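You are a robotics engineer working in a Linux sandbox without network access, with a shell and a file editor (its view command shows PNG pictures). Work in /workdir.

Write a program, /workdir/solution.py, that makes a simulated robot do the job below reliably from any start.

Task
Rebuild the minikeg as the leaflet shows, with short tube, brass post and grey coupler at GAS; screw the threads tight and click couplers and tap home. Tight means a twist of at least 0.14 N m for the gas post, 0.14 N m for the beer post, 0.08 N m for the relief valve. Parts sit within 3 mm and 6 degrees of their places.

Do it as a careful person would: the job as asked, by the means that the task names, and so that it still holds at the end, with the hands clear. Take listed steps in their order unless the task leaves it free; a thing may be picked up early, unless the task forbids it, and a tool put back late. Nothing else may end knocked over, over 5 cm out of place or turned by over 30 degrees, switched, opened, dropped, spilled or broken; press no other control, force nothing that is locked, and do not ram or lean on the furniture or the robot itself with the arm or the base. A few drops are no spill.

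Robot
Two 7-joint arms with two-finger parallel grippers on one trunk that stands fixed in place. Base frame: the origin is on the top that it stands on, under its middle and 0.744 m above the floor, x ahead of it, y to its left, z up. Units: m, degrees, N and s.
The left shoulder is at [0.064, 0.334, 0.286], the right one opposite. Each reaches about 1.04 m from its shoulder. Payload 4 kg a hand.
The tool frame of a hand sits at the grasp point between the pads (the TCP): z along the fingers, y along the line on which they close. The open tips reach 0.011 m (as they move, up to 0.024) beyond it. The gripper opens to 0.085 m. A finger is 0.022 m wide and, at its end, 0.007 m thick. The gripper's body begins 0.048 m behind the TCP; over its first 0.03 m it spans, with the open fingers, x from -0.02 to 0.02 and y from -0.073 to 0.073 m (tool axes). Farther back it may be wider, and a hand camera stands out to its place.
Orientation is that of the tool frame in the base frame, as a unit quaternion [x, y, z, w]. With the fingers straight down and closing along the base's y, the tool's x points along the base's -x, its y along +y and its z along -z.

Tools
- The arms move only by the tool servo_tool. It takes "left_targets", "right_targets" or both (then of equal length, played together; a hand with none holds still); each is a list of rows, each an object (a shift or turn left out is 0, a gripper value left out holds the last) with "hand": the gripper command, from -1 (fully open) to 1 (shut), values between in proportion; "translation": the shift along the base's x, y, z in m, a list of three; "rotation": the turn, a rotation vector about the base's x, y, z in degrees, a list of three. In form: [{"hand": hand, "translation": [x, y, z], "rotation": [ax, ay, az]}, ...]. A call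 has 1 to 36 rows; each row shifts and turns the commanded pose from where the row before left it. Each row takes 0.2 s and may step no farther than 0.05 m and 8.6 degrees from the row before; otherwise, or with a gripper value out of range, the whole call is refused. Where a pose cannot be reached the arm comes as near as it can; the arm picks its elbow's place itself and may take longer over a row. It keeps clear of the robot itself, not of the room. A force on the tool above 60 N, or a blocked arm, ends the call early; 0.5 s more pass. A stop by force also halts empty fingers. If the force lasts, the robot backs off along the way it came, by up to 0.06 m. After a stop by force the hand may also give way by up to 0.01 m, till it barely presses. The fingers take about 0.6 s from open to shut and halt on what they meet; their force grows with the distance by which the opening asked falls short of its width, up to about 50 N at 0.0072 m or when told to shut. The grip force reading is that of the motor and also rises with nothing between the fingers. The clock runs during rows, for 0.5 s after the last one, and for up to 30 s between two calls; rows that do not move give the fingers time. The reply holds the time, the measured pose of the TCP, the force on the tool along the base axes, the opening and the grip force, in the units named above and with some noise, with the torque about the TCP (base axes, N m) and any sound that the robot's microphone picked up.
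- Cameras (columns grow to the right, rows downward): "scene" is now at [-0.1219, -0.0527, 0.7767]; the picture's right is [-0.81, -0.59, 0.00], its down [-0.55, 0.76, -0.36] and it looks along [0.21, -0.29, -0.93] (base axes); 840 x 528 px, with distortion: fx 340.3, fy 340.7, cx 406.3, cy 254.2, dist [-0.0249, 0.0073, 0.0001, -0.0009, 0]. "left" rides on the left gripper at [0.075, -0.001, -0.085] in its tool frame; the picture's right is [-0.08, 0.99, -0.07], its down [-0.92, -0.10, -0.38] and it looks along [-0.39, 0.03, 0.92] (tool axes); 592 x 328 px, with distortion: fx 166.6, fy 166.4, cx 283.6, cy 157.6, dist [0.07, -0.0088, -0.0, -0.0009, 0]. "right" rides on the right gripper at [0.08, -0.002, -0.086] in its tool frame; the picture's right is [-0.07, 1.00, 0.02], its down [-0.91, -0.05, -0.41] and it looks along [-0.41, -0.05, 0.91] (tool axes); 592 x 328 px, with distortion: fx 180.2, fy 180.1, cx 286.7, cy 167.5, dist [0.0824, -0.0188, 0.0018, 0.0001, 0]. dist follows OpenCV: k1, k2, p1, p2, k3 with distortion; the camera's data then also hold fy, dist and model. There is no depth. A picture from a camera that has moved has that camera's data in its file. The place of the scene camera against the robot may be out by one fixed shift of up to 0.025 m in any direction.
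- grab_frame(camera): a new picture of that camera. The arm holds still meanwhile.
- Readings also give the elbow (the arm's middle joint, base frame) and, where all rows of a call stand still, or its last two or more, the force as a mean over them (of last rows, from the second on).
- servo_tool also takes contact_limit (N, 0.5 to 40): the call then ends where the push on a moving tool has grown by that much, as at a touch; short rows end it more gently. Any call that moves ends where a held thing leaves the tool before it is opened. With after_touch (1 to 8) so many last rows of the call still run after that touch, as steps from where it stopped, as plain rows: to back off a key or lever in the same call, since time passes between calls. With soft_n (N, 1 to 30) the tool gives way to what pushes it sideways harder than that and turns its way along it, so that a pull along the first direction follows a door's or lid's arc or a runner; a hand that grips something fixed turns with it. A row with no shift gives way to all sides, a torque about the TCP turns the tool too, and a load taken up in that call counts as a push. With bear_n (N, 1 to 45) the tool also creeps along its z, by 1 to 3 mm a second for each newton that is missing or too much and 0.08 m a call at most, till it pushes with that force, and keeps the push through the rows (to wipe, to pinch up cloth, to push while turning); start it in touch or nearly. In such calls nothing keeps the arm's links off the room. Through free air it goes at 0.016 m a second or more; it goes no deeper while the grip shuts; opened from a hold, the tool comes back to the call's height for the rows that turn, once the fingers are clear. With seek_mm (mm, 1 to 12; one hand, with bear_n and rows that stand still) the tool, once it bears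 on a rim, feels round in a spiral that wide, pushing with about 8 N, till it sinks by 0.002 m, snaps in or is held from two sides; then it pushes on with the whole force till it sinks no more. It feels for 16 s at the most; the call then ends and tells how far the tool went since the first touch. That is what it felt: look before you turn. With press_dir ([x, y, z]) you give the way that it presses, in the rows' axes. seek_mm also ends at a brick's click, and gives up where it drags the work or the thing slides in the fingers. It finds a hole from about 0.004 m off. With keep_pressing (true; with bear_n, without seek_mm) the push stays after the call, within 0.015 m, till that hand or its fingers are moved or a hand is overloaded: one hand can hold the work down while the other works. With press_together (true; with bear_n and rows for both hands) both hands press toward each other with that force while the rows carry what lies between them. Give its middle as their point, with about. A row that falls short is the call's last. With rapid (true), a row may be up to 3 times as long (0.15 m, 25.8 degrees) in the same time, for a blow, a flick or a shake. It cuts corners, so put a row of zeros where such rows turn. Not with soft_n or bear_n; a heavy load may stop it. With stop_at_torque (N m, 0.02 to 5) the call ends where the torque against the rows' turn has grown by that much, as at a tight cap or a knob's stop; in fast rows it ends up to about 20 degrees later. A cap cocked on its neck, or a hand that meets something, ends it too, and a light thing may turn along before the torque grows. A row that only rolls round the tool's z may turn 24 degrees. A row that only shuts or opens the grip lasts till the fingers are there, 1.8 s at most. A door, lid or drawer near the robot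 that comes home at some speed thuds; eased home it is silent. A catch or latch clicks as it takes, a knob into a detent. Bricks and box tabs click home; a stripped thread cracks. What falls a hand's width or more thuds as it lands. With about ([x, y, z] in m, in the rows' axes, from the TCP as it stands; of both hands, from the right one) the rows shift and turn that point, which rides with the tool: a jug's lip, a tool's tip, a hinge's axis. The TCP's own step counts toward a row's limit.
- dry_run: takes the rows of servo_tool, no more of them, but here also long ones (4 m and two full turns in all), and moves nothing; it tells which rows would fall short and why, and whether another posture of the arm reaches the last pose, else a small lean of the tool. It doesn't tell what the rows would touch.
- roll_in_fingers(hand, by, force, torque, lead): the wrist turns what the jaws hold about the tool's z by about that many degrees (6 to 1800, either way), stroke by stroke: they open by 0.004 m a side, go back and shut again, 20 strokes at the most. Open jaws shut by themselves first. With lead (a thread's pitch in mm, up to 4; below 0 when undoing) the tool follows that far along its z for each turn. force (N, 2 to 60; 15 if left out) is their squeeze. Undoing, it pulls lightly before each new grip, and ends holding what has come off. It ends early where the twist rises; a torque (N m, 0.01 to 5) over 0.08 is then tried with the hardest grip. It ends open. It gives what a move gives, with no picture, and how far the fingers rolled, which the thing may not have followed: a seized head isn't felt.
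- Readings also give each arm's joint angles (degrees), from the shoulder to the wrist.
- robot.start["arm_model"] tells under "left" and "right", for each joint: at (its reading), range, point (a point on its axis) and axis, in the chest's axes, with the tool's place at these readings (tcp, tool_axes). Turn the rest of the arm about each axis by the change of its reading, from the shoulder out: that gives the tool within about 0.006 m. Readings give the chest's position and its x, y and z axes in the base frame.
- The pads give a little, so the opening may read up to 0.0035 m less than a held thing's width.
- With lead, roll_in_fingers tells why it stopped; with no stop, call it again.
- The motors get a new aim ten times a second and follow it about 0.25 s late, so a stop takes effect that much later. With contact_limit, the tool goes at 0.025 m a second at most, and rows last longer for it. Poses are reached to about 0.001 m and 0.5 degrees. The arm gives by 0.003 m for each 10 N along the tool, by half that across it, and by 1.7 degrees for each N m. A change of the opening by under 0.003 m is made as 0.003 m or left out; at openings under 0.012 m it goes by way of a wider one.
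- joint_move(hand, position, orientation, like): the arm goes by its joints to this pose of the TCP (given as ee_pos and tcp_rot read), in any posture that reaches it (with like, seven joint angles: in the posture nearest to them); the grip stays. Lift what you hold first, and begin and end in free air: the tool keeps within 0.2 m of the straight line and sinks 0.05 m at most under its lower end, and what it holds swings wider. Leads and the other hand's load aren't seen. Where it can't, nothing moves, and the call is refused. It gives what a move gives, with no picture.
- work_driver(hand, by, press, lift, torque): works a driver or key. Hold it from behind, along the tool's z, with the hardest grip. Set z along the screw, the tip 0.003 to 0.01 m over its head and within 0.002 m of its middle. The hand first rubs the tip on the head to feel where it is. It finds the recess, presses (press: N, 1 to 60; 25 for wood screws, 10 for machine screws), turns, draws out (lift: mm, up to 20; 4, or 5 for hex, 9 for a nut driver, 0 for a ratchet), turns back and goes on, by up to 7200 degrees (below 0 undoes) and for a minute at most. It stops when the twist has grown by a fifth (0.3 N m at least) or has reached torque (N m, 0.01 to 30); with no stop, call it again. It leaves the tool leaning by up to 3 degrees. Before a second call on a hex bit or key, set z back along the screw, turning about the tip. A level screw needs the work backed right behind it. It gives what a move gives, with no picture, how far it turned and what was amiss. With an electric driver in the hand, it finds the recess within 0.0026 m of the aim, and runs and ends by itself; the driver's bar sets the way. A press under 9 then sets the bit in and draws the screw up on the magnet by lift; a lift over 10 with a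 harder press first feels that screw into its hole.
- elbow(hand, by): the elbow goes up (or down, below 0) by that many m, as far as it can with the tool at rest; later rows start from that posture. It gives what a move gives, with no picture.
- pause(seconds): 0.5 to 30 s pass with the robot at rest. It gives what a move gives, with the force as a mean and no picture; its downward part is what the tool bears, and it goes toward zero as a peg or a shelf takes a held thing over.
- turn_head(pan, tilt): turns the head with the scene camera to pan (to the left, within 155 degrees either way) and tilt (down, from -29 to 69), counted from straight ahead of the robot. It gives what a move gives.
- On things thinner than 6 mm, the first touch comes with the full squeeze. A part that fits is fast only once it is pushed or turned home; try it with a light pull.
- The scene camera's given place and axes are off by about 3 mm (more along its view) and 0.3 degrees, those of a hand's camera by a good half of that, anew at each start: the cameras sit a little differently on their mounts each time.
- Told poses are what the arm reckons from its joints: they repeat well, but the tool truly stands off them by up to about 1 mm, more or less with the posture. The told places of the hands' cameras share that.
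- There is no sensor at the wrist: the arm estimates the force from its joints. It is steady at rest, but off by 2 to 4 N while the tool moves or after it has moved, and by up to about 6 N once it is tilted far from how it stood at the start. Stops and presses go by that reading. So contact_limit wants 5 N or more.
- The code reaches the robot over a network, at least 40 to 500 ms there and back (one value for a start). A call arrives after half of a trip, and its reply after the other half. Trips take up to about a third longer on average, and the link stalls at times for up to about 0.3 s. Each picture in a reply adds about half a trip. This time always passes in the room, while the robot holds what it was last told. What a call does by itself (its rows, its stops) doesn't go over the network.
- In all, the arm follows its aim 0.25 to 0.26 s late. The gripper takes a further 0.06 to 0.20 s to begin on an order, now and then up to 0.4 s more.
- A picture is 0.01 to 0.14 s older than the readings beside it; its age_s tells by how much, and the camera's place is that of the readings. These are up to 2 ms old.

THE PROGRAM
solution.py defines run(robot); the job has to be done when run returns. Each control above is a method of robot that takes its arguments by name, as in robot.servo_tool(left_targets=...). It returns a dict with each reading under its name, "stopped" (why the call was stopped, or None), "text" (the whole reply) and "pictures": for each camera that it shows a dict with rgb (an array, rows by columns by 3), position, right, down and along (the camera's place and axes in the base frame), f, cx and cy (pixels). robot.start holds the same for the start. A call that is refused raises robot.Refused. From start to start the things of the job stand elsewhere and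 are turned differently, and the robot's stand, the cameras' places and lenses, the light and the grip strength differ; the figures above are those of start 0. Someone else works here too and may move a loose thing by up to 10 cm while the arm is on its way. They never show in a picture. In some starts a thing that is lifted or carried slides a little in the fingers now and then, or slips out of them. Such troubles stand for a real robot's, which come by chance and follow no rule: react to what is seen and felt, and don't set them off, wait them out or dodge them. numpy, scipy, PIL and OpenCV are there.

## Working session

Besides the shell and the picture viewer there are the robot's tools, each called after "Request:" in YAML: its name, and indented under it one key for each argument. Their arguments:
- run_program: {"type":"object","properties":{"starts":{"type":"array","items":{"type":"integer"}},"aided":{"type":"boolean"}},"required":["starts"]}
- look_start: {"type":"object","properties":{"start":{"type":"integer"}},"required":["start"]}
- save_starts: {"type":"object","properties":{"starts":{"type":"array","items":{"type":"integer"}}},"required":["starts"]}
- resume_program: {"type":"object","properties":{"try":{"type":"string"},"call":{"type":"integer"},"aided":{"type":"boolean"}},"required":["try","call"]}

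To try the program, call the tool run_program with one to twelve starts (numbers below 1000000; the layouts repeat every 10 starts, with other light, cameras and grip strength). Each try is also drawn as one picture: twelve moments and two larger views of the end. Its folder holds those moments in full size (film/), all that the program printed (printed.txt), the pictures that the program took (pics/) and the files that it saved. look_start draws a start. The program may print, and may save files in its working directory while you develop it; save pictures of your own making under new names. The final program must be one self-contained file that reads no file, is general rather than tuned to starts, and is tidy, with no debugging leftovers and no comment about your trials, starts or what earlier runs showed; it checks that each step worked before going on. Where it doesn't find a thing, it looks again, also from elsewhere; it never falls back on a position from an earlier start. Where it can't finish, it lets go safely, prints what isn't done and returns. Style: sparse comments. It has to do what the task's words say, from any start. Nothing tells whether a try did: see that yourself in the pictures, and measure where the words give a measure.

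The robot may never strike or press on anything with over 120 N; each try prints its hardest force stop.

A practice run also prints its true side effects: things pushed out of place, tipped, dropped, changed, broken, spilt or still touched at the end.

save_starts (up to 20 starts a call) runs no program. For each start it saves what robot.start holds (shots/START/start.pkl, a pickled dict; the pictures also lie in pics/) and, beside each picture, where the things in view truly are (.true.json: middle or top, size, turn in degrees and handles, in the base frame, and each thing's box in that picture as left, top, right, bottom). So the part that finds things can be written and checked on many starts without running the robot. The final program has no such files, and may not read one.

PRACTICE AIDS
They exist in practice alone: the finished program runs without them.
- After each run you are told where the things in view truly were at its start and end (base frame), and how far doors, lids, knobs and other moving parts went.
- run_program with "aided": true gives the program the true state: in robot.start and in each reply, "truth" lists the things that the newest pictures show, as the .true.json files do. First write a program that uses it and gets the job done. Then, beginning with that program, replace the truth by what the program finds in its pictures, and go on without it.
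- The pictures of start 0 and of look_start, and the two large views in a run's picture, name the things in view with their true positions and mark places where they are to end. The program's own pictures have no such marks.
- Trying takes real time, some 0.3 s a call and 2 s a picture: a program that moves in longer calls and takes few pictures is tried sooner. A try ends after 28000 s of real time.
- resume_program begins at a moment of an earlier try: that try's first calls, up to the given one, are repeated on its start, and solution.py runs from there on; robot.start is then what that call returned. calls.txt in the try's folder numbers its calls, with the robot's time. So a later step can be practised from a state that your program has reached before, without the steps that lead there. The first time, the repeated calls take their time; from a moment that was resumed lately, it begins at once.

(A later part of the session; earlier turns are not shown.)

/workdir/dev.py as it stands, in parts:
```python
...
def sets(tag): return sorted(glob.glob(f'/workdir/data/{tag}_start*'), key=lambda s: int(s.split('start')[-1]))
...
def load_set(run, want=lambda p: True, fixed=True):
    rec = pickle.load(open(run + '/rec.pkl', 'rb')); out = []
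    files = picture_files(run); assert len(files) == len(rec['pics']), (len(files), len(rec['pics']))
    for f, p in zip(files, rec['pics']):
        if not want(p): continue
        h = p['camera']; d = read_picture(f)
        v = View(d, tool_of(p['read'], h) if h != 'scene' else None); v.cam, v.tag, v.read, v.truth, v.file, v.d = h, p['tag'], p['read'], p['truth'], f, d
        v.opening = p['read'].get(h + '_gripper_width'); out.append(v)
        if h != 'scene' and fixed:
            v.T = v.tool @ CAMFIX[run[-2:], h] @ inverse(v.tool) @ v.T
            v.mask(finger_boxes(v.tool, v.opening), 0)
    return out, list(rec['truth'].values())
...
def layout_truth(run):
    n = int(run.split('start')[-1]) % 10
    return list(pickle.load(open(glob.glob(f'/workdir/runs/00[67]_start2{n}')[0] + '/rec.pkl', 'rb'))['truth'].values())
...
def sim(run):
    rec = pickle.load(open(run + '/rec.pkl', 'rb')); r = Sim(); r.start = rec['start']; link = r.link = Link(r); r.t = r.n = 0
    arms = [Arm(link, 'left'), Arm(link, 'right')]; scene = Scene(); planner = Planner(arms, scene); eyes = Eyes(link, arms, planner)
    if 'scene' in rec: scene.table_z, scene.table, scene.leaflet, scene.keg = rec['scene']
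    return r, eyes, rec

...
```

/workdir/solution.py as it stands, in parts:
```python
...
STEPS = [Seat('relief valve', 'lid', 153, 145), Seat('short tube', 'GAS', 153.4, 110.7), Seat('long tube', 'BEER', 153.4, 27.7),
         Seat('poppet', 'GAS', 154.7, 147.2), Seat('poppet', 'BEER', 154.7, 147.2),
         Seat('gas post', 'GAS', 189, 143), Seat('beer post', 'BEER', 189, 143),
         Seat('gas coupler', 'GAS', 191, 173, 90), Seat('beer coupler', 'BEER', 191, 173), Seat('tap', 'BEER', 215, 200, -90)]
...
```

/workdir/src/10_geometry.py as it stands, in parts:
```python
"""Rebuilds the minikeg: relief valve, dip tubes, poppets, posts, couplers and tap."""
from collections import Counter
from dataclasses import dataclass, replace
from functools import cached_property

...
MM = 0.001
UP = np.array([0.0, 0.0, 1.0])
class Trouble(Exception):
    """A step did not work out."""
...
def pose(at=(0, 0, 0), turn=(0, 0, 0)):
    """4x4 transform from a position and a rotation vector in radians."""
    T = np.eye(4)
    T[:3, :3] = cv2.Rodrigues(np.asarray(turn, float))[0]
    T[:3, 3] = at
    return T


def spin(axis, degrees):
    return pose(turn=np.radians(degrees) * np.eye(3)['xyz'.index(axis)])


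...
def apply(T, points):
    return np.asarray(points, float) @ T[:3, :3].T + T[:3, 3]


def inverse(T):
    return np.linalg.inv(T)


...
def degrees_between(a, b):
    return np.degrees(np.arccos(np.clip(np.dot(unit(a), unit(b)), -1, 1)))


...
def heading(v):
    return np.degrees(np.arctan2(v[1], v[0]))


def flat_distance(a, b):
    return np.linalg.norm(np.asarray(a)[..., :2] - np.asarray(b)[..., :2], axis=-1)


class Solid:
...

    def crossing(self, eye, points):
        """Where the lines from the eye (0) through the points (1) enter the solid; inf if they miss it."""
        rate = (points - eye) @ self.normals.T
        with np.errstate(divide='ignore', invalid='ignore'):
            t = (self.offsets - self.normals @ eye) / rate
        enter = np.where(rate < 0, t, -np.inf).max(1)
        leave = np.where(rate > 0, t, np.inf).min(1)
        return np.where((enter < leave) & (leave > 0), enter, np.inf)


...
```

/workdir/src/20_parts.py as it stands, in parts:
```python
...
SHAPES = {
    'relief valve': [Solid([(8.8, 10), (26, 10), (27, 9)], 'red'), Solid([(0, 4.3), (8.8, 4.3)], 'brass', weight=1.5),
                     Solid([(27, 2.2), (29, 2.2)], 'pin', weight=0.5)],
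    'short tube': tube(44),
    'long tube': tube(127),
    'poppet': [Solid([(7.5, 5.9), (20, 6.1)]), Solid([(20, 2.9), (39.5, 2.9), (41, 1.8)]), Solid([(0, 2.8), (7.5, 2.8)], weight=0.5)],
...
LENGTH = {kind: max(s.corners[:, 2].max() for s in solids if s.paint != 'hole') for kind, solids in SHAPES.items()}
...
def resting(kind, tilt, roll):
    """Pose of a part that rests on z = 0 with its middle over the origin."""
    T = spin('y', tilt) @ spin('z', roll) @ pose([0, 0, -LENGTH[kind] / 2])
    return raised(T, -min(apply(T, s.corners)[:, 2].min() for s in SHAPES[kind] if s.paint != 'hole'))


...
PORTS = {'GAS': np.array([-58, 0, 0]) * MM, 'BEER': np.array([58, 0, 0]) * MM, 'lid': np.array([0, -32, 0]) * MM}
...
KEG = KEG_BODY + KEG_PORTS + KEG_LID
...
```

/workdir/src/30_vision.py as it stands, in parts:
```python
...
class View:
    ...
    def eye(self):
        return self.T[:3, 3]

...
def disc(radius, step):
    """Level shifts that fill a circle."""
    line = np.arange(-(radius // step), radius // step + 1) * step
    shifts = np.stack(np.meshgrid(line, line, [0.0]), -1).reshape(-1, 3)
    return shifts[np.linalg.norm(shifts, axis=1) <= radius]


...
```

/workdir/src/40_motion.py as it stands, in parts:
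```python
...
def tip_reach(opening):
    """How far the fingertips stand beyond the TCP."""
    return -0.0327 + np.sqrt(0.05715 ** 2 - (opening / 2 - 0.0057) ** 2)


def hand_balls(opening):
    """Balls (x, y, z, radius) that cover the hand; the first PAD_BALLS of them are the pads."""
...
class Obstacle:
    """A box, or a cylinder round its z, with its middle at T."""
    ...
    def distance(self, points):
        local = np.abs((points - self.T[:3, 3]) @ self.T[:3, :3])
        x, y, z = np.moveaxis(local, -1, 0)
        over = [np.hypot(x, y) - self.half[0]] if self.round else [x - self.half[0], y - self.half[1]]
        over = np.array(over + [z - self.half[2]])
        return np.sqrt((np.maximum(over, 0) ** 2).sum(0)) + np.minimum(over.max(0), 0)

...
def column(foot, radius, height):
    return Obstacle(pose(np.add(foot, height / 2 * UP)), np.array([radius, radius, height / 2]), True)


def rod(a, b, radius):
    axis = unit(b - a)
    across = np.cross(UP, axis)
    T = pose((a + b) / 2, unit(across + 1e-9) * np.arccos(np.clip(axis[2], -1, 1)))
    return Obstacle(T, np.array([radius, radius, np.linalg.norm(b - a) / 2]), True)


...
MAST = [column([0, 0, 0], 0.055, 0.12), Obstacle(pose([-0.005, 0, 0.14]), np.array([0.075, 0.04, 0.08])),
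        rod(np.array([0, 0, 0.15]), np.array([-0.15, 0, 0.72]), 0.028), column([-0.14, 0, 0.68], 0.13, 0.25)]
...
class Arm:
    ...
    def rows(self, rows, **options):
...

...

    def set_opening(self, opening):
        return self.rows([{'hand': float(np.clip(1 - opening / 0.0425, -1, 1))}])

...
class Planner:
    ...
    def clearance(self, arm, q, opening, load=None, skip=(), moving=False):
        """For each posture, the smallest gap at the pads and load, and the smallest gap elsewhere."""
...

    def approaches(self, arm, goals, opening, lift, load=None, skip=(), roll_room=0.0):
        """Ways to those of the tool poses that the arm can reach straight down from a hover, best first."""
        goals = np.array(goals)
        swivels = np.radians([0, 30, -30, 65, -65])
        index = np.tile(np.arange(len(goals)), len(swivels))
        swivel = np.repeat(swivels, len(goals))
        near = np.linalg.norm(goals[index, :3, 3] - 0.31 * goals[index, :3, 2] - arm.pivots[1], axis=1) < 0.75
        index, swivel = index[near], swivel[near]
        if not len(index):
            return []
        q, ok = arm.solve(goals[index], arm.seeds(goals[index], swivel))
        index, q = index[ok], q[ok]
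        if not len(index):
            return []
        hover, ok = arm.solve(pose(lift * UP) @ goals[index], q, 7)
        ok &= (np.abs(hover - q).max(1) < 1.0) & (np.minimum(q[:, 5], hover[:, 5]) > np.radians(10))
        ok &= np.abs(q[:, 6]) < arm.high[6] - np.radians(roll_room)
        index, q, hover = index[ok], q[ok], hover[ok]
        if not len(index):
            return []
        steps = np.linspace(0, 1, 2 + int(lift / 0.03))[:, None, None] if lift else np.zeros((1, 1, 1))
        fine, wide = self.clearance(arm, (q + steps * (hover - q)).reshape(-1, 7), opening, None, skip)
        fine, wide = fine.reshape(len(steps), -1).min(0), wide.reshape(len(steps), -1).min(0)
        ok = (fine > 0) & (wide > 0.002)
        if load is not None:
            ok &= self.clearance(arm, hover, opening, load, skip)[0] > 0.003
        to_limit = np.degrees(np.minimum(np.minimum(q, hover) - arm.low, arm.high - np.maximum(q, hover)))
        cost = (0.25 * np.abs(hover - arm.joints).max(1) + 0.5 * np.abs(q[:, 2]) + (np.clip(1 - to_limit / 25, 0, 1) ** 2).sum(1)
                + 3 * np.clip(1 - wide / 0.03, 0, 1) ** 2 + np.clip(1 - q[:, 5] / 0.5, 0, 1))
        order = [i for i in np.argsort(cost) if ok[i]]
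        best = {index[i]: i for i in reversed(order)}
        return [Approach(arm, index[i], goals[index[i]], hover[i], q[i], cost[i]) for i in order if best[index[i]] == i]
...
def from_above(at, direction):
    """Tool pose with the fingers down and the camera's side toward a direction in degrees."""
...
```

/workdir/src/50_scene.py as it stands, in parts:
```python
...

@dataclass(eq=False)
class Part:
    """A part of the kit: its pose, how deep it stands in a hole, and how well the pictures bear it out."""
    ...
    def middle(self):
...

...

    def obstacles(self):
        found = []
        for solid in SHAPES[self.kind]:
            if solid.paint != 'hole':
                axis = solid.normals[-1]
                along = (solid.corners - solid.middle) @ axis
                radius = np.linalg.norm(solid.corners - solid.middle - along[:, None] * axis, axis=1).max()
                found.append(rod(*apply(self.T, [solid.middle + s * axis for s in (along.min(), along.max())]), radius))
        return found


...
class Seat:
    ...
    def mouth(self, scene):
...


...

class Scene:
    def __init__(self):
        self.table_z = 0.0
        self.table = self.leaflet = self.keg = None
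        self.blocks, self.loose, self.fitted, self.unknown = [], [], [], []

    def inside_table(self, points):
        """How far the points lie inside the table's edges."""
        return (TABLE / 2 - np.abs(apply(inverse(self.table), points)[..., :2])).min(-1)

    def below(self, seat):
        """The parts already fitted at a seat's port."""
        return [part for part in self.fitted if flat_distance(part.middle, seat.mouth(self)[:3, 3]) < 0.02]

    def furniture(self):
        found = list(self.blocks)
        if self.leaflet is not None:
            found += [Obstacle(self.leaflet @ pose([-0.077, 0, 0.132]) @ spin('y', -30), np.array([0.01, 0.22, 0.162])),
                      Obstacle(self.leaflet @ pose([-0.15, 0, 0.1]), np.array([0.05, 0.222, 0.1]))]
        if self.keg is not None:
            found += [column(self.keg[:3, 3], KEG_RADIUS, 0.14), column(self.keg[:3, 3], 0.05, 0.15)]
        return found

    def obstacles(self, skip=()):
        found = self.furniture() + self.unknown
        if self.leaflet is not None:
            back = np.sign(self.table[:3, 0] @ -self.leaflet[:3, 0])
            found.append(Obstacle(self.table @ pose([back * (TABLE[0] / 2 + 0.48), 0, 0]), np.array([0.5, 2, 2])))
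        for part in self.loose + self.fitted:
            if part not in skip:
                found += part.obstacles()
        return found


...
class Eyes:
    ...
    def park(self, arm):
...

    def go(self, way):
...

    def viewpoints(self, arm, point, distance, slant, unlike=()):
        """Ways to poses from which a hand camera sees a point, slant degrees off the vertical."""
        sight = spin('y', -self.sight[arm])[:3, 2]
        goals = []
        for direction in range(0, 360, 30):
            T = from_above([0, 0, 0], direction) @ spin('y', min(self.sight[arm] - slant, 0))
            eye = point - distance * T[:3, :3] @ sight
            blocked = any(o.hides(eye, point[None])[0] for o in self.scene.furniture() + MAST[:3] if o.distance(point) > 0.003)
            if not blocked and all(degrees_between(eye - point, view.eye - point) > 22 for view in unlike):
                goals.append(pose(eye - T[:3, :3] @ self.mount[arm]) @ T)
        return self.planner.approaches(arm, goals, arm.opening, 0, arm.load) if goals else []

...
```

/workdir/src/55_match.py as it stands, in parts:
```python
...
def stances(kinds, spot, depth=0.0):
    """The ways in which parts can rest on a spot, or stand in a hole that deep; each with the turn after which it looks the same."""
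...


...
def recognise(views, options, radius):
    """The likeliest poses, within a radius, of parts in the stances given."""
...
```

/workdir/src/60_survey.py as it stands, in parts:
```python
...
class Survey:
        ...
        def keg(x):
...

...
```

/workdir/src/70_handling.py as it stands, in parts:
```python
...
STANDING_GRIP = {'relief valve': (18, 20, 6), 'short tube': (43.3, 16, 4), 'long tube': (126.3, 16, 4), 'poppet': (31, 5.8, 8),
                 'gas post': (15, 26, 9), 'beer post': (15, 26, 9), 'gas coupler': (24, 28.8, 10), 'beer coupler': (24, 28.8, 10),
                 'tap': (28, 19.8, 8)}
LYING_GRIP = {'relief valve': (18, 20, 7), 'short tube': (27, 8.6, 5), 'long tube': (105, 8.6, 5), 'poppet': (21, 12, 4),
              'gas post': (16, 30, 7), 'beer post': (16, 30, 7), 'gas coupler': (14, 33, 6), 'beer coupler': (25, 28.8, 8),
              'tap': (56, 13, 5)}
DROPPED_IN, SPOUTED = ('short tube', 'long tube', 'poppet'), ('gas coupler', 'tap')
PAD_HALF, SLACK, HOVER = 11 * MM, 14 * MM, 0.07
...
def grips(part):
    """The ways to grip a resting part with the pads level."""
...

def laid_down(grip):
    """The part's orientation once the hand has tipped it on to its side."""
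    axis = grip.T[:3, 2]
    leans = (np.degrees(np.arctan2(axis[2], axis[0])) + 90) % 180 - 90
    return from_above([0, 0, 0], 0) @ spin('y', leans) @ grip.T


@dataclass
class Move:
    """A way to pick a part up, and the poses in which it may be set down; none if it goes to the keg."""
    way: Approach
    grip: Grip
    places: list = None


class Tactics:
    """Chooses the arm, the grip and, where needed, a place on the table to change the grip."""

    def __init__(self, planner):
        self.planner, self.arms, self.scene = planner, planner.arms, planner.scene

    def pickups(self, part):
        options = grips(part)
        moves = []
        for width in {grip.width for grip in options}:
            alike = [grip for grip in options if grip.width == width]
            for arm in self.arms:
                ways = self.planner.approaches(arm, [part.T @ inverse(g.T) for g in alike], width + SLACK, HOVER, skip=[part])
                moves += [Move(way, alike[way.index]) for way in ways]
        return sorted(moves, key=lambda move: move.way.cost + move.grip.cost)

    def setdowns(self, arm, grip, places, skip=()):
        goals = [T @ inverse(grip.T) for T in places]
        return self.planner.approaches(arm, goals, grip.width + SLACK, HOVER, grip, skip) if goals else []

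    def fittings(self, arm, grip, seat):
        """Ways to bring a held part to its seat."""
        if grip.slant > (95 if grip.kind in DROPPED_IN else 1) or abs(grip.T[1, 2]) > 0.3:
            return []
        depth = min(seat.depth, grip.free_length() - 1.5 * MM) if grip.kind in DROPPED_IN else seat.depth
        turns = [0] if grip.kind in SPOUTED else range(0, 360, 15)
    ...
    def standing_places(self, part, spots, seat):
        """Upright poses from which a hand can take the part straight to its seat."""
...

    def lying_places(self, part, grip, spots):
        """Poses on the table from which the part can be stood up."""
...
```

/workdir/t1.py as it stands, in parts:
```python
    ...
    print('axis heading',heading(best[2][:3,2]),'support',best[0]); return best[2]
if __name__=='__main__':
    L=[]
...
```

```bash
cd /workdir; cat >> dev.py <<'E'
def staged(run):
    r, eyes, rec = sim(run); scene = eyes.scene; scene.blocks = [Obstacle(*b) for b in pickle.load(open(run + '/blocks.pkl', 'rb'))]
    F = pickle.load(open('/workdir/fits0.pkl', 'rb')) + pickle.load(open('/workdir/fits1.pkl', 'rb'))
    for f in F:
        if f[0] == run:
            if f[1] == f[2]: scene.loose.append(Part(f[1], f[3], f[4]))
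            else:
                t = [t for t in layout_truth(run) if t['name'] == f[1]][0]; scene.loose.append(Part(f[1], pose([*t['centre'][:2], scene.table_z]) @ resting(f[1], 90, 0)))
    for a in eyes.arms: eyes.park(a)
    return r, eyes
E
cat > t20.py <<'E'
from dev import *
r, eyes = staged('/workdir/data/016_start36'); sc = eyes.scene; T = Tactics(eyes.planner)
seat = STEPS[7]; part = [p for p in sc.loose if p.kind == seat.kind][0]
moves = T.pickups(part); print([(m.way.arm.name[0], round(m.grip.slant), round(m.grip.width*1000), round(m.grip.cost,1)) for m in moves])
print([(round(g.slant), round(g.width*1000)) for g in grips(part)])
spots = T.spots(part); places = T.standing_places(part, spots, seat); print(len(spots), len(places))
for g in grips(part):
    if g.slant < 80:
        b = hand_balls(g.width + SLACK); c = apply(inverse(g.T), b[:, :3]); print(round(g.slant), g.width, ((c[:, 2] - b[:, 3]) * 1000).round(1))
E
python3 t20.py
```

```text
[('r', 114, 33, np.float64(0.0)), ('r', 104, 33, np.float64(0.0)), ('r', 124, 33, np.float64(0.0)), ('r', 94, 33, np.float64(0.0)), ('r', 114, 33, np.float64(0.0)), ('r', 93, 42, np.float64(1.0)), ('r', 93, 42, np.float64(1.0)), ('r', 124, 33, np.float64(0.0)), ('r', 93, 42, np.float64(1.0)), ('r', 93, 42, np.float64(1.0)), ('r', 84, 33, np.float64(0.0)), ('r', 93, 42, np.float64(1.0)), ('r', 93, 42, np.float64(1.0)), ('r', 93, 42, np.float64(1.0)), ('r', 93, 42, np.float64(1.0)), ('r', 134, 33, np.float64(0.0)), ('r', 93, 42, np.float64(1.0)), ('r', 104, 33, np.float64(0.0)), ('l', 74, 33, np.float64(0.0)), ('r', 94, 42, np.float64(1.0))]
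[(94, 33), (94, 42), (104, 33), (93, 42), (84, 33), (93, 42), (114, 33), (93, 42), (74, 33), (93, 42), (124, 33), (93, 42), (63, 33), (93, 42), (134, 33), (93, 42), (54, 33), (93, 42), (94, 33), (93, 42), (84, 33), (93, 42), (104, 33), (93, 42), (74, 33), (93, 42), (114, 33), (93, 42), (63, 33), (93, 42), (124, 33), (93, 42), (54, 33), (93, 42), (134, 33), (93, 42)]
8 92
74 0.033 [  3.    6.4   9.8  16.4  19.9  23.3   3.    6.4   9.8  16.4  19.9  23.3   6.   11.9  17.8   6.   11.9  17.8  12.8  12.8 -17.5  91.6  94.6  94.6  94.6   8.6  19.4  30.8
  42.1]
63 0.033 [  3.6   9.   14.3  16.1  21.5  26.8   3.6   9.   14.3  16.1  21.5  26.8  13.4  22.7  32.   13.4  22.7  32.   27.   27.    3.3 104.8 118.1 118.1 118.1  31.2  48.2  66.
  83.9]
54 0.033 [  4.4  11.5  18.6  15.6  22.7  29.9   4.4  11.5  18.6  15.6  22.7  29.9  20.3  32.6  45.   20.3  32.6  45.   40.   40.   23.9 114.2 137.6 137.6 137.6  51.9  74.5  98.3
 122.1]
74 0.033 [ 16.4  19.9  23.3   3.    6.4   9.8  16.4  19.9  23.3   3.    6.4   9.8   6.   11.9  17.8   6.   11.9  17.8  12.8  12.8  66.8 -61.8 -24.3 -24.3 -24.3   8.6  19.4  30.8
  42.1]
63 0.033 [ 16.1  21.5  26.8   3.6   9.   14.3  16.1  21.5  26.8   3.6   9.   14.3  13.4  22.7  32.   13.4  22.7  32.   27.   27.   82.1 -38.4   7.1   7.1   7.1  31.2  48.2  66.
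  83.9]
54 0.033 [ 15.6  22.7  29.9   4.4  11.5  18.6  15.6  22.7  29.9   4.4  11.5  18.6  20.3  32.6  45.   20.3  32.6  45.   40.   40.   94.6 -14.4  37.9  37.9  37.9  51.9  74.5  98.3
 122.1]
```

```bash
cd /workdir
python3 - <<'E'
p='src/10_geometry.py'; s=open(p).read()
s=s.replace("from collections import Counter\n","from collections import Counter\nfrom copy import copy\n")
s=s.replace('''    def crossing(self''','''    def moved(self, T):
        other = copy(self)
        other.starts, other.ends, other.corners, other.middle = (apply(T, p) for p in (self.starts, self.ends, self.corners, self.middle))
        other.normals = self.normals @ T[:3, :3].T
        other.offsets = self.offsets + other.normals @ T[:3, 3]
        return other

    def crossing(self''')
open(p,'w').write(s)

p='src/40_motion.py'; s=open(p).read()
s=s.replace("def approaches(self, arm, goals, opening, lift, load=None, skip=(), roll_room=0.0):","def approaches(self, arm, goals, opening, lift, load=None, skip=()):")
s=s.replace("        ok &= np.abs(q[:, 6]) < arm.high[6] - np.radians(roll_room)\n","")
s=s.replace("        goals = np.array(goals)\n","        goals = np.reshape(goals, (-1, 4, 4))\n")
s=s.replace("ok = (fine > 0) & (wide > 0.002)","ok = (fine > 0) & (wide > 0.002) if lift else (fine > 0.018) & (wide > 0.008)")
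s=s.replace('''    def set_opening(self''','''    def shift(self, by, **options):
        return self.rows([{'translation': np.asarray(by, float).tolist()}], **options)

    def lower(self, depth, step=2 * MM):
        """Lowers the tool, by that depth at most, till it rests lightly on something; tells whether it does."""
        start, count = self.tool[2, 3], int(np.ceil(depth / step))
        for asked in np.arange(1, count + 1) * depth / max(count, 1):
            self.shift(-depth / count * UP)
            short = asked - (start - self.tool[2, 3])
            if short > MM:
                self.shift((short - 0.3 * MM) * UP)
                return True
        return False

    def set_opening(self''')
open(p,'w').write(s)

p='src/50_scene.py'; s=open(p).read()
old=s[s.index('@dataclass\nclass Seat'):s.index('class Scene')]
new='''@dataclass(frozen=True)
class Seat:
    """Where a part goes. The heights are those of its foot in the keg's frame (mm): clear of what it
    goes over, on the rim if it misses, resting loose in the seat, and home."""
    kind: str
    port: str
    clear: float
    rim: float
    rests: float
    home: float
    turn: float = 0.0

    def at(self, scene, height):
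        return scene.keg @ pose(PORTS[self.port] + height * MM * UP) @ spin('z', self.turn)


STEPS = [Seat('relief valve', 'lid', 153.4, 153.4, 150.4, 145.5),
         Seat('short tube', 'GAS', 153.4, 153.4, 112, 112), Seat('long tube', 'BEER', 153.4, 153.4, 29, 29),
         Seat('poppet', 'GAS', 156, 156, 148.7, 148.7), Seat('poppet', 'BEER', 156, 156, 148.7, 148.7),
         Seat('gas post', 'GAS', 190, 153.4, 149, 144), Seat('beer post', 'BEER', 190, 153.4, 149, 144),
         Seat('gas coupler', 'GAS', 192, 192, 178, 173.6, 90), Seat('beer coupler', 'BEER', 192, 192, 178, 173.6),
         Seat('tap', 'BEER', 215.6, 215.6, 205, 200.6, -90)]


'''
s=s.replace(old,new)
s=s.replace("seat.mouth(self)[:3, 3]","seat.at(self, 0)[:3, 3]")
s=s.replace('''    def furniture(self):''','''    def keg_solids(self):
        return KEG + [solid.moved(inverse(self.keg) @ part.T) for part in self.fitted for solid in SHAPES[part.kind]]

    def furniture(self):''')
s=s.replace("part.obstacles()\n        return found","part.obstacles(1.5 * MM)\n        return found")
s=s.replace("    def obstacles(self):\n        found = []","    def obstacles(self, margin=0.0):\n        found = []")
s=s.replace("found.append(rod(*apply(self.T, [solid.middle + s * axis for s in (along.min(), along.max())]), radius))","ends = [solid.middle + s * axis for s in (along.min() - margin, along.max() + margin)]\n                found.append(rod(*apply(self.T, ends), radius + margin))")
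s=s.replace("return self.planner.approaches(arm, goals, arm.opening, 0, arm.load) if goals else []","return self.planner.approaches(arm, goals, arm.opening, 0, arm.load)")
open(p,'w').write(s)

p='src/70_handling.py'; s=open(p).read()
s=s[:s.index('def laid_down')]+'''def laid_down(grip):
    """The part's orientation once the hand has tipped it on to its side."""
    axis = grip.T[:3, 2]
    lean = (np.degrees(np.arctan2(axis[2], axis[0])) + 90) % 180 - 90
    return from_above([0, 0, 0], 0) @ spin('y', lean) @ grip.T


@dataclass
class Move:
    """A way to pick a part up, and the poses in which it may be set down; none if it goes to the keg."""
    way: Approach
    grip: Grip
    places: list = None


class Tactics:
    """Chooses the arm, the grip and, where needed, a place on the table to change the grip."""

    def __init__(self, planner):
        self.planner, self.arms, self.scene = planner, planner.arms, planner.scene

    def pickups(self, part, options):
        moves = []
        for opening in {grip.opening for grip in options}:
            alike = [grip for grip in options if grip.opening == opening]
            for arm in self.arms:
                ways = self.planner.approaches(arm, [part.T @ inverse(g.T) for g in alike], opening, HOVER, skip=[part])
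                moves += [Move(way, alike[way.index]) for way in ways]
        return sorted(moves, key=lambda move: move.way.cost + move.grip.cost)

    def setdowns(self, arm, grip, places, skip=()):
        return self.planner.approaches(arm, [T @ inverse(grip.T) for T in places], grip.opening, HOVER, grip, skip)

    def stroke(self, arm, posture, opening, seat):
        """Degrees, in whole flats of a hexagon, by which the hand is free to roll clockwise from a posture."""
        postures = posture + np.outer(np.radians(np.arange(0, 131, 10)), np.eye(7)[6]) * np.sign(arm.axes[6] @ arm.tool_axes[:, 2])
        gaps = np.minimum(*self.planner.clearance(arm, postures, opening, None, self.scene.below(seat)))
        free = (gaps > 0) & (np.abs(postures[:, 6]) < arm.high[6] - 0.1)
        return max(np.cumprod(free).sum() - 2, 0) // 6 * 60

    def fittings(self, arm, grip, seat):
        """Ways to bring a held part to its seat."""
        if grip.slant > (95 if grip.kind in SLIM else 1) or abs(grip.T[1, 2]) > 0.3:
            return []
        lowest = max(seat.home, seat.rim + 1.5 - grip.free_length() / MM) if grip.kind in SLIM else seat.home
        turns = [0] if grip.kind in SPOUTED and grip.slant < 1 else range(0, 360, 15)
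        goals = [seat.at(self.scene, lowest) @ spin('z', turn) @ inverse(grip.T) for turn in turns]
        ways = self.planner.approaches(arm, goals, grip.opening, (seat.clear - lowest) * MM + 0.03, grip, self.scene.below(seat))
        if grip.kind in TWISTS:
            strokes = [self.stroke(arm, way.posture, grip.opening, seat) for way in ways]
            ways = [replace(way, cost=way.cost + 240 / stroke) for way, stroke in zip(ways, strokes) if stroke]
        return sorted(ways, key=lambda way: way.cost)

    def spots(self, part, count=8):
        """Clear places on the table, the roomiest first."""
        points = apply(self.scene.table, disc(0.7, 0.025))
        points = points[(self.scene.inside_table(points) > 0.08) & (points[:, 0] > 0.1)]
        points[:, 2] = self.scene.table_z
        things = self.scene.obstacles([part]) + MAST + [column(arm.base, 0.2, 0.3) for arm in self.arms]
        room = np.min([o.distance(points + 0.02 * UP) for o in things] + [self.scene.inside_table(points) - 0.03], axis=0)
        reach = np.array([flat_distance(points, arm.base) for arm in self.arms])
        worth = np.minimum(room, 0.1) - 0.15 * np.abs(reach - 0.45).mean(0) - 0.03 * flat_distance(points, part.middle)
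        roomy = room > LENGTH[part.kind] / 2 + 0.02
        chosen = []
        for point in points[roomy][np.argsort(-worth[roomy])]:
            if len(chosen) < count and all(flat_distance(point, other) > 0.09 for other in chosen):
                chosen.append(point)
        return chosen

    def choose(self, part, seat):
        """The best next move for a part; awkward grips come last."""
        for options in (grips(part, SLACK), grips(part, SLACK / 2), awkward_grips(part)):
            moves = self.pickups(part, options)
            move = moves and (self.to_seat(moves, seat) or self.to_stand(part, moves, seat) or self.to_lie(part, moves, seat))
            if move:
                return move
        raise Trouble(f'no way to pick up the {part.kind}')

    def to_seat(self, moves, seat):
        rated = []
        for move in sorted(moves, key=lambda move: move.way.cost + move.grip.cost + 9 * (move.grip.slant > 1)):
            ways = self.fittings(move.way.arm, move.grip, seat) if sum(m.way.arm is move.way.arm for _, m in rated) < 2 else []
            if ways:
                rated.append((move.way.cost + move.grip.cost + 9 * (move.grip.slant > 1) + ways[0].cost, move))
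        return min(rated, key=lambda option: option[0], default=(0, None))[1]

    def reachable(self, part, places, takers):
        """Those of the places from which one of the arms can take the part with its grip."""
        good = {way.index for arm, grip in takers for way in self.setdowns(arm, grip, places, [part])}
        return [places[i] for i in sorted(good)]

    def to_stand(self, part, moves, seat):
        """A move that stands the part where a hand can take it straight to its seat."""
        moves = [move for move in moves if move.grip.can_stand()]
        if not moves:
            return None
        upright = [grip for grip in grips(Part(part.kind, np.eye(4)), SLACK) if grip.slant < 1]
        takers = [(arm, grip) for arm in self.arms for grip in upright[::len(upright) // 2] if self.fittings(arm, grip, seat)]
        places = self.reachable(part, [pose(spot) @ spin('z', turn) for spot in self.spots(part) for turn in range(0, 360, 30)], takers)
        return next((replace(move, places=places) for move in moves if self.setdowns(move.way.arm, move.grip, places, [part])), None)

    def to_lie(self, part, moves, seat):
        """A move that lays the part where a hand can take it with a better grip."""
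        spots = self.spots(part)
        for move in moves[:12]:
            lying = Part(part.kind, part.T if abs(part.T[2, 2]) < 0.7 else laid_down(move.grip))
            lying = Part(part.kind, pose([*-lying.middle[:2], -lying.foot]) @ lying.T)
            places = [pose(spot) @ spin('z', turn) @ lying.T for spot in spots for turn in range(0, 360, 30)]
            places = [places[way.index] for way in self.setdowns(move.way.arm, move.grip, places, [part])]
            takers = [(arm, grip) for arm in self.arms for grip in grips(lying, SLACK)
                      if places and (grip.can_stand() or self.fittings(arm, grip, seat))]
            places = self.reachable(part, places, takers)
            if places:
                return replace(move, places=places)
        return None
'''
old=s[s.index("DROPPED_IN, SPOUTED"):s.index('def laid_down')]
new='''SLIM, SPOUTED = ('short tube', 'long tube', 'poppet', 'tap'), ('gas coupler', 'tap')
TWISTS = {'relief valve': 0.12, 'gas post': 0.2, 'beer post': 0.2}
PAD_HALF, SLACK, HOVER = 11 * MM, 14 * MM, 0.07


@dataclass
class Grip:
    """A way to hold a part: the part's pose in the tool's frame, its width between the pads, and the opening to come in with."""
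    kind: str
    T: np.ndarray
    width: float
    opening: float
    cost: float

    @property
    def slant(self):
        """Degrees between the hand and the part's axis; zero from straight above its top."""
        return degrees_between(self.T[:3, 2], -UP)

    def free_length(self):
        """How far the part's foot stands out below the fingertips."""
        return apply(inverse(self.T), [[x, 0, tip_reach(self.width)] for x in (-PAD_HALF, PAD_HALF)])[:, 2].min()

    def can_stand(self):
        """Whether the hand can stand the part on the table."""
        balls = hand_balls(self.opening)
        return self.kind not in ('long tube', 'tap') and (apply(inverse(self.T), balls[:, :3])[:, 2] - balls[:, 3]).min() > 2 * MM


def make_grips(part, options, slack):
    """Grips from a band on the part, the direction of the hand's x, its lean and its cant, leaving out those too near the table."""
    found, floor = [], part.foot + part.buried
    for height, width, past, direction, lean, cant, cost in options:
        tool = from_above(apply(part.T, [0, 0, height * MM]), direction) @ spin('x', cant) @ spin('y', lean)
        dip = np.abs(tool[2, :2]) @ [PAD_HALF, (width * MM + slack) / 2 + 7 * MM]
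        past = min(past * MM, (tool[2, 3] - floor - 1.5 * MM - dip) / -tool[2, 2])
        if past > 1.4 * MM:
            held = inverse(tool @ pose([0, 0, past - tip_reach(width * MM)])) @ part.T
            found.append(Grip(part.kind, held, width * MM, width * MM + slack, cost + np.clip(1 - past / (4 * MM), 0, 1)))
    return found


def grips(part, slack, cants=(0,)):
    """The ways to grip a resting part across its axis."""
    kind, axis = part.kind, part.T[:3, 2]
    if abs(axis[2]) < 0.7:
        leans = (0, 10, -10, 20, -20, 30, -30, 40, -40)
        return make_grips(part, [(*LYING_GRIP[kind], heading(axis) + turn, lean, cant, abs(cant) / 20)
                                 for turn in (0, 180) for lean in leans for cant in cants], slack)
    band, leans = STANDING_GRIP[kind], (0, 15, -15, 30, -30, 45, 60)
    if axis[2] < 0:
        band, leans = (min(band[0], LENGTH[kind] / MM - 15), 8.6 if 'tube' in kind else band[1], 2), (60, 70)
    turns = (0, 180) if kind in SPOUTED else range(0, 360, 60 if 'post' in kind else 30)
    return make_grips(part, [(*band, heading(part.T[:3, 0]) + turn, lean, 0, abs(lean) / 40) for turn in turns for lean in leans], slack)


def awkward_grips(part):
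    """Grips for a part that lies hemmed in: with the hand canted, or from end to end."""
    if abs(part.T[2, 2]) > 0.7:
        return []
    length = LENGTH[part.kind] / MM
    ends = [(length / 2, length, 7, heading(part.T[:3, 2]) + turn, lean, 0, 3) for turn in (90, 270) for lean in range(-40, 41, 10)]
    return grips(part, SLACK / 2, (10, -10, 20, -20)) + make_grips(part, ends * (part.kind not in SLIM), SLACK / 2)


'''
s=s.replace(old,new)
open(p,'w').write(s)
E
cat > t20.py <<'E'
from dev import *
import time
def plan(r, eyes, verbose=True):
    sc = eyes.scene; T = Tactics(eyes.planner); log = []
    for seat in STEPS:
        part = [p for p in sc.loose if p.kind == seat.kind][0]; line = seat.kind.replace(' ', '')[:6] + ':'
        try:
            for i in range(5):
                m = T.choose(part, seat); arm = m.way.arm; eyes.link.readings[arm.name + '_gripper_width'] = m.grip.opening
                line += f' {arm.name[0]}{m.grip.slant:.0f}' + '!' * (m.grip.opening - m.grip.width < .01) + 'E' * bool(m.grip.cost >= 3)
                eyes.go(m.way); sc.loose.remove(part); arm.load = m.grip
                if m.places is None:
                    w = T.fittings(arm, m.grip, seat)[0]; eyes.go(w); arm.load = None
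                    if seat.kind in TWISTS: line += f'/{T.stroke(arm, w.posture, m.grip.opening, seat)}'
                    break
                w = T.setdowns(arm, m.grip, m.places)[0]; eyes.go(w); arm.load = None; part = Part(part.kind, m.places[w.index]); sc.loose.append(part)
            else: line += ' LOOP'
        except Trouble as e:
            line += ' ' + str(e).upper()
            for a in eyes.arms: a.load = None
            if part in sc.loose: sc.loose.remove(part)
        sc.fitted.append(Part(seat.kind, seat.at(sc, seat.home))); log.append(line)
    return log
if __name__ == '__main__':
    for run in sets('016')[int(sys.argv[1])::2]:
        r, eyes = staged(run); t0 = time.time()
        print(run[-2:], ' | '.join(plan(r, eyes)), round(r.t), round(time.time() - t0))
E
(python3 t20.py 0 > o1.txt 2>&1 & python3 t20.py 1 > o2.txt 2>&1; wait); cat o1.txt o2.txt
```

```text
30 relief: r110 r60 r0/120 | shortt: r0 | longtu: l0 | poppet: r0 | poppet: l0 | gaspos: r60 r0/120 | beerpo: r120 r60 r0/120 | gascou: r63 r0 | beerco: r114 r64 r0 | tap: l0 319 13
32 relief: r70 r60 r0/120 | shortt: r0 | longtu: r0 | poppet: r0 | poppet: r0 | gaspos: r110 r60 NO CLEAR PATH FOR THE RIGHT ARM | beerpo: r60 r0/120 | gascou: r64 r0 | beerco: r64 r0 | tap: r0 241 12
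34 relief: r60 r0/120 | shortt: r60 | longtu: r15 | poppet: r0 | poppet: r0 | gaspos: r60 r0/120 | beerpo: r60 l0/120 | gascou: r64 r0 | beerco: r74 r64 r0 | tap: r0 290 12
36 relief: r90 r60 r0/120 | shortt: r0 | longtu: r0 | poppet: r0 | poppet: r0 | gaspos: r60 r0/120 | beerpo: l60 l0/120 | gascou: r114 r63 r0 | beerco: r64 r0 | tap: r0 275 12
38 relief: r60 r0/120 | shortt: r15 | longtu: r0 | poppet: r0 | poppet: r0 | gaspos: r60 r0/120 | beerpo: r60 r0/120 | gascou: r63 NO CLEAR PATH FOR THE RIGHT ARM | beerco: r64 r0 | tap: r0 222 11
31 relief: r50 r0/120 | shortt: r0 | longtu: r0 | poppet: r0 | poppet: r0 | gaspos: r110 l50 l0/120 | beerpo: r100 r60 r0/120 | gascou: r64 NO CLEAR PATH FOR THE RIGHT ARM | beerco: r64 NO CLEAR PATH FOR THE RIGHT ARM | tap: r0 238 16
Traceback (most recent call last):
  File "/workdir/t20.py", line 27, in <module>
    print(run[-2:], ' | '.join(plan(r, eyes)), round(r.t), round(time.time() - t0))
                               ~~~~^^^^^^^^^
  File "/workdir/t20.py", line 10, in plan
    line += f' {arm.name[0]}{m.grip.slant:.0f}' + '!' * (m.grip.opening - m.grip.width < .01) + 'E' * bool(m.grip.cost >= 3)
                                                  ~~~~^~~~~~~~~~~~~~~~~~~~~~~~~~~~~~~~~~~~~~~
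TypeError: can't multiply sequence by non-int of type 'numpy.bool'
```

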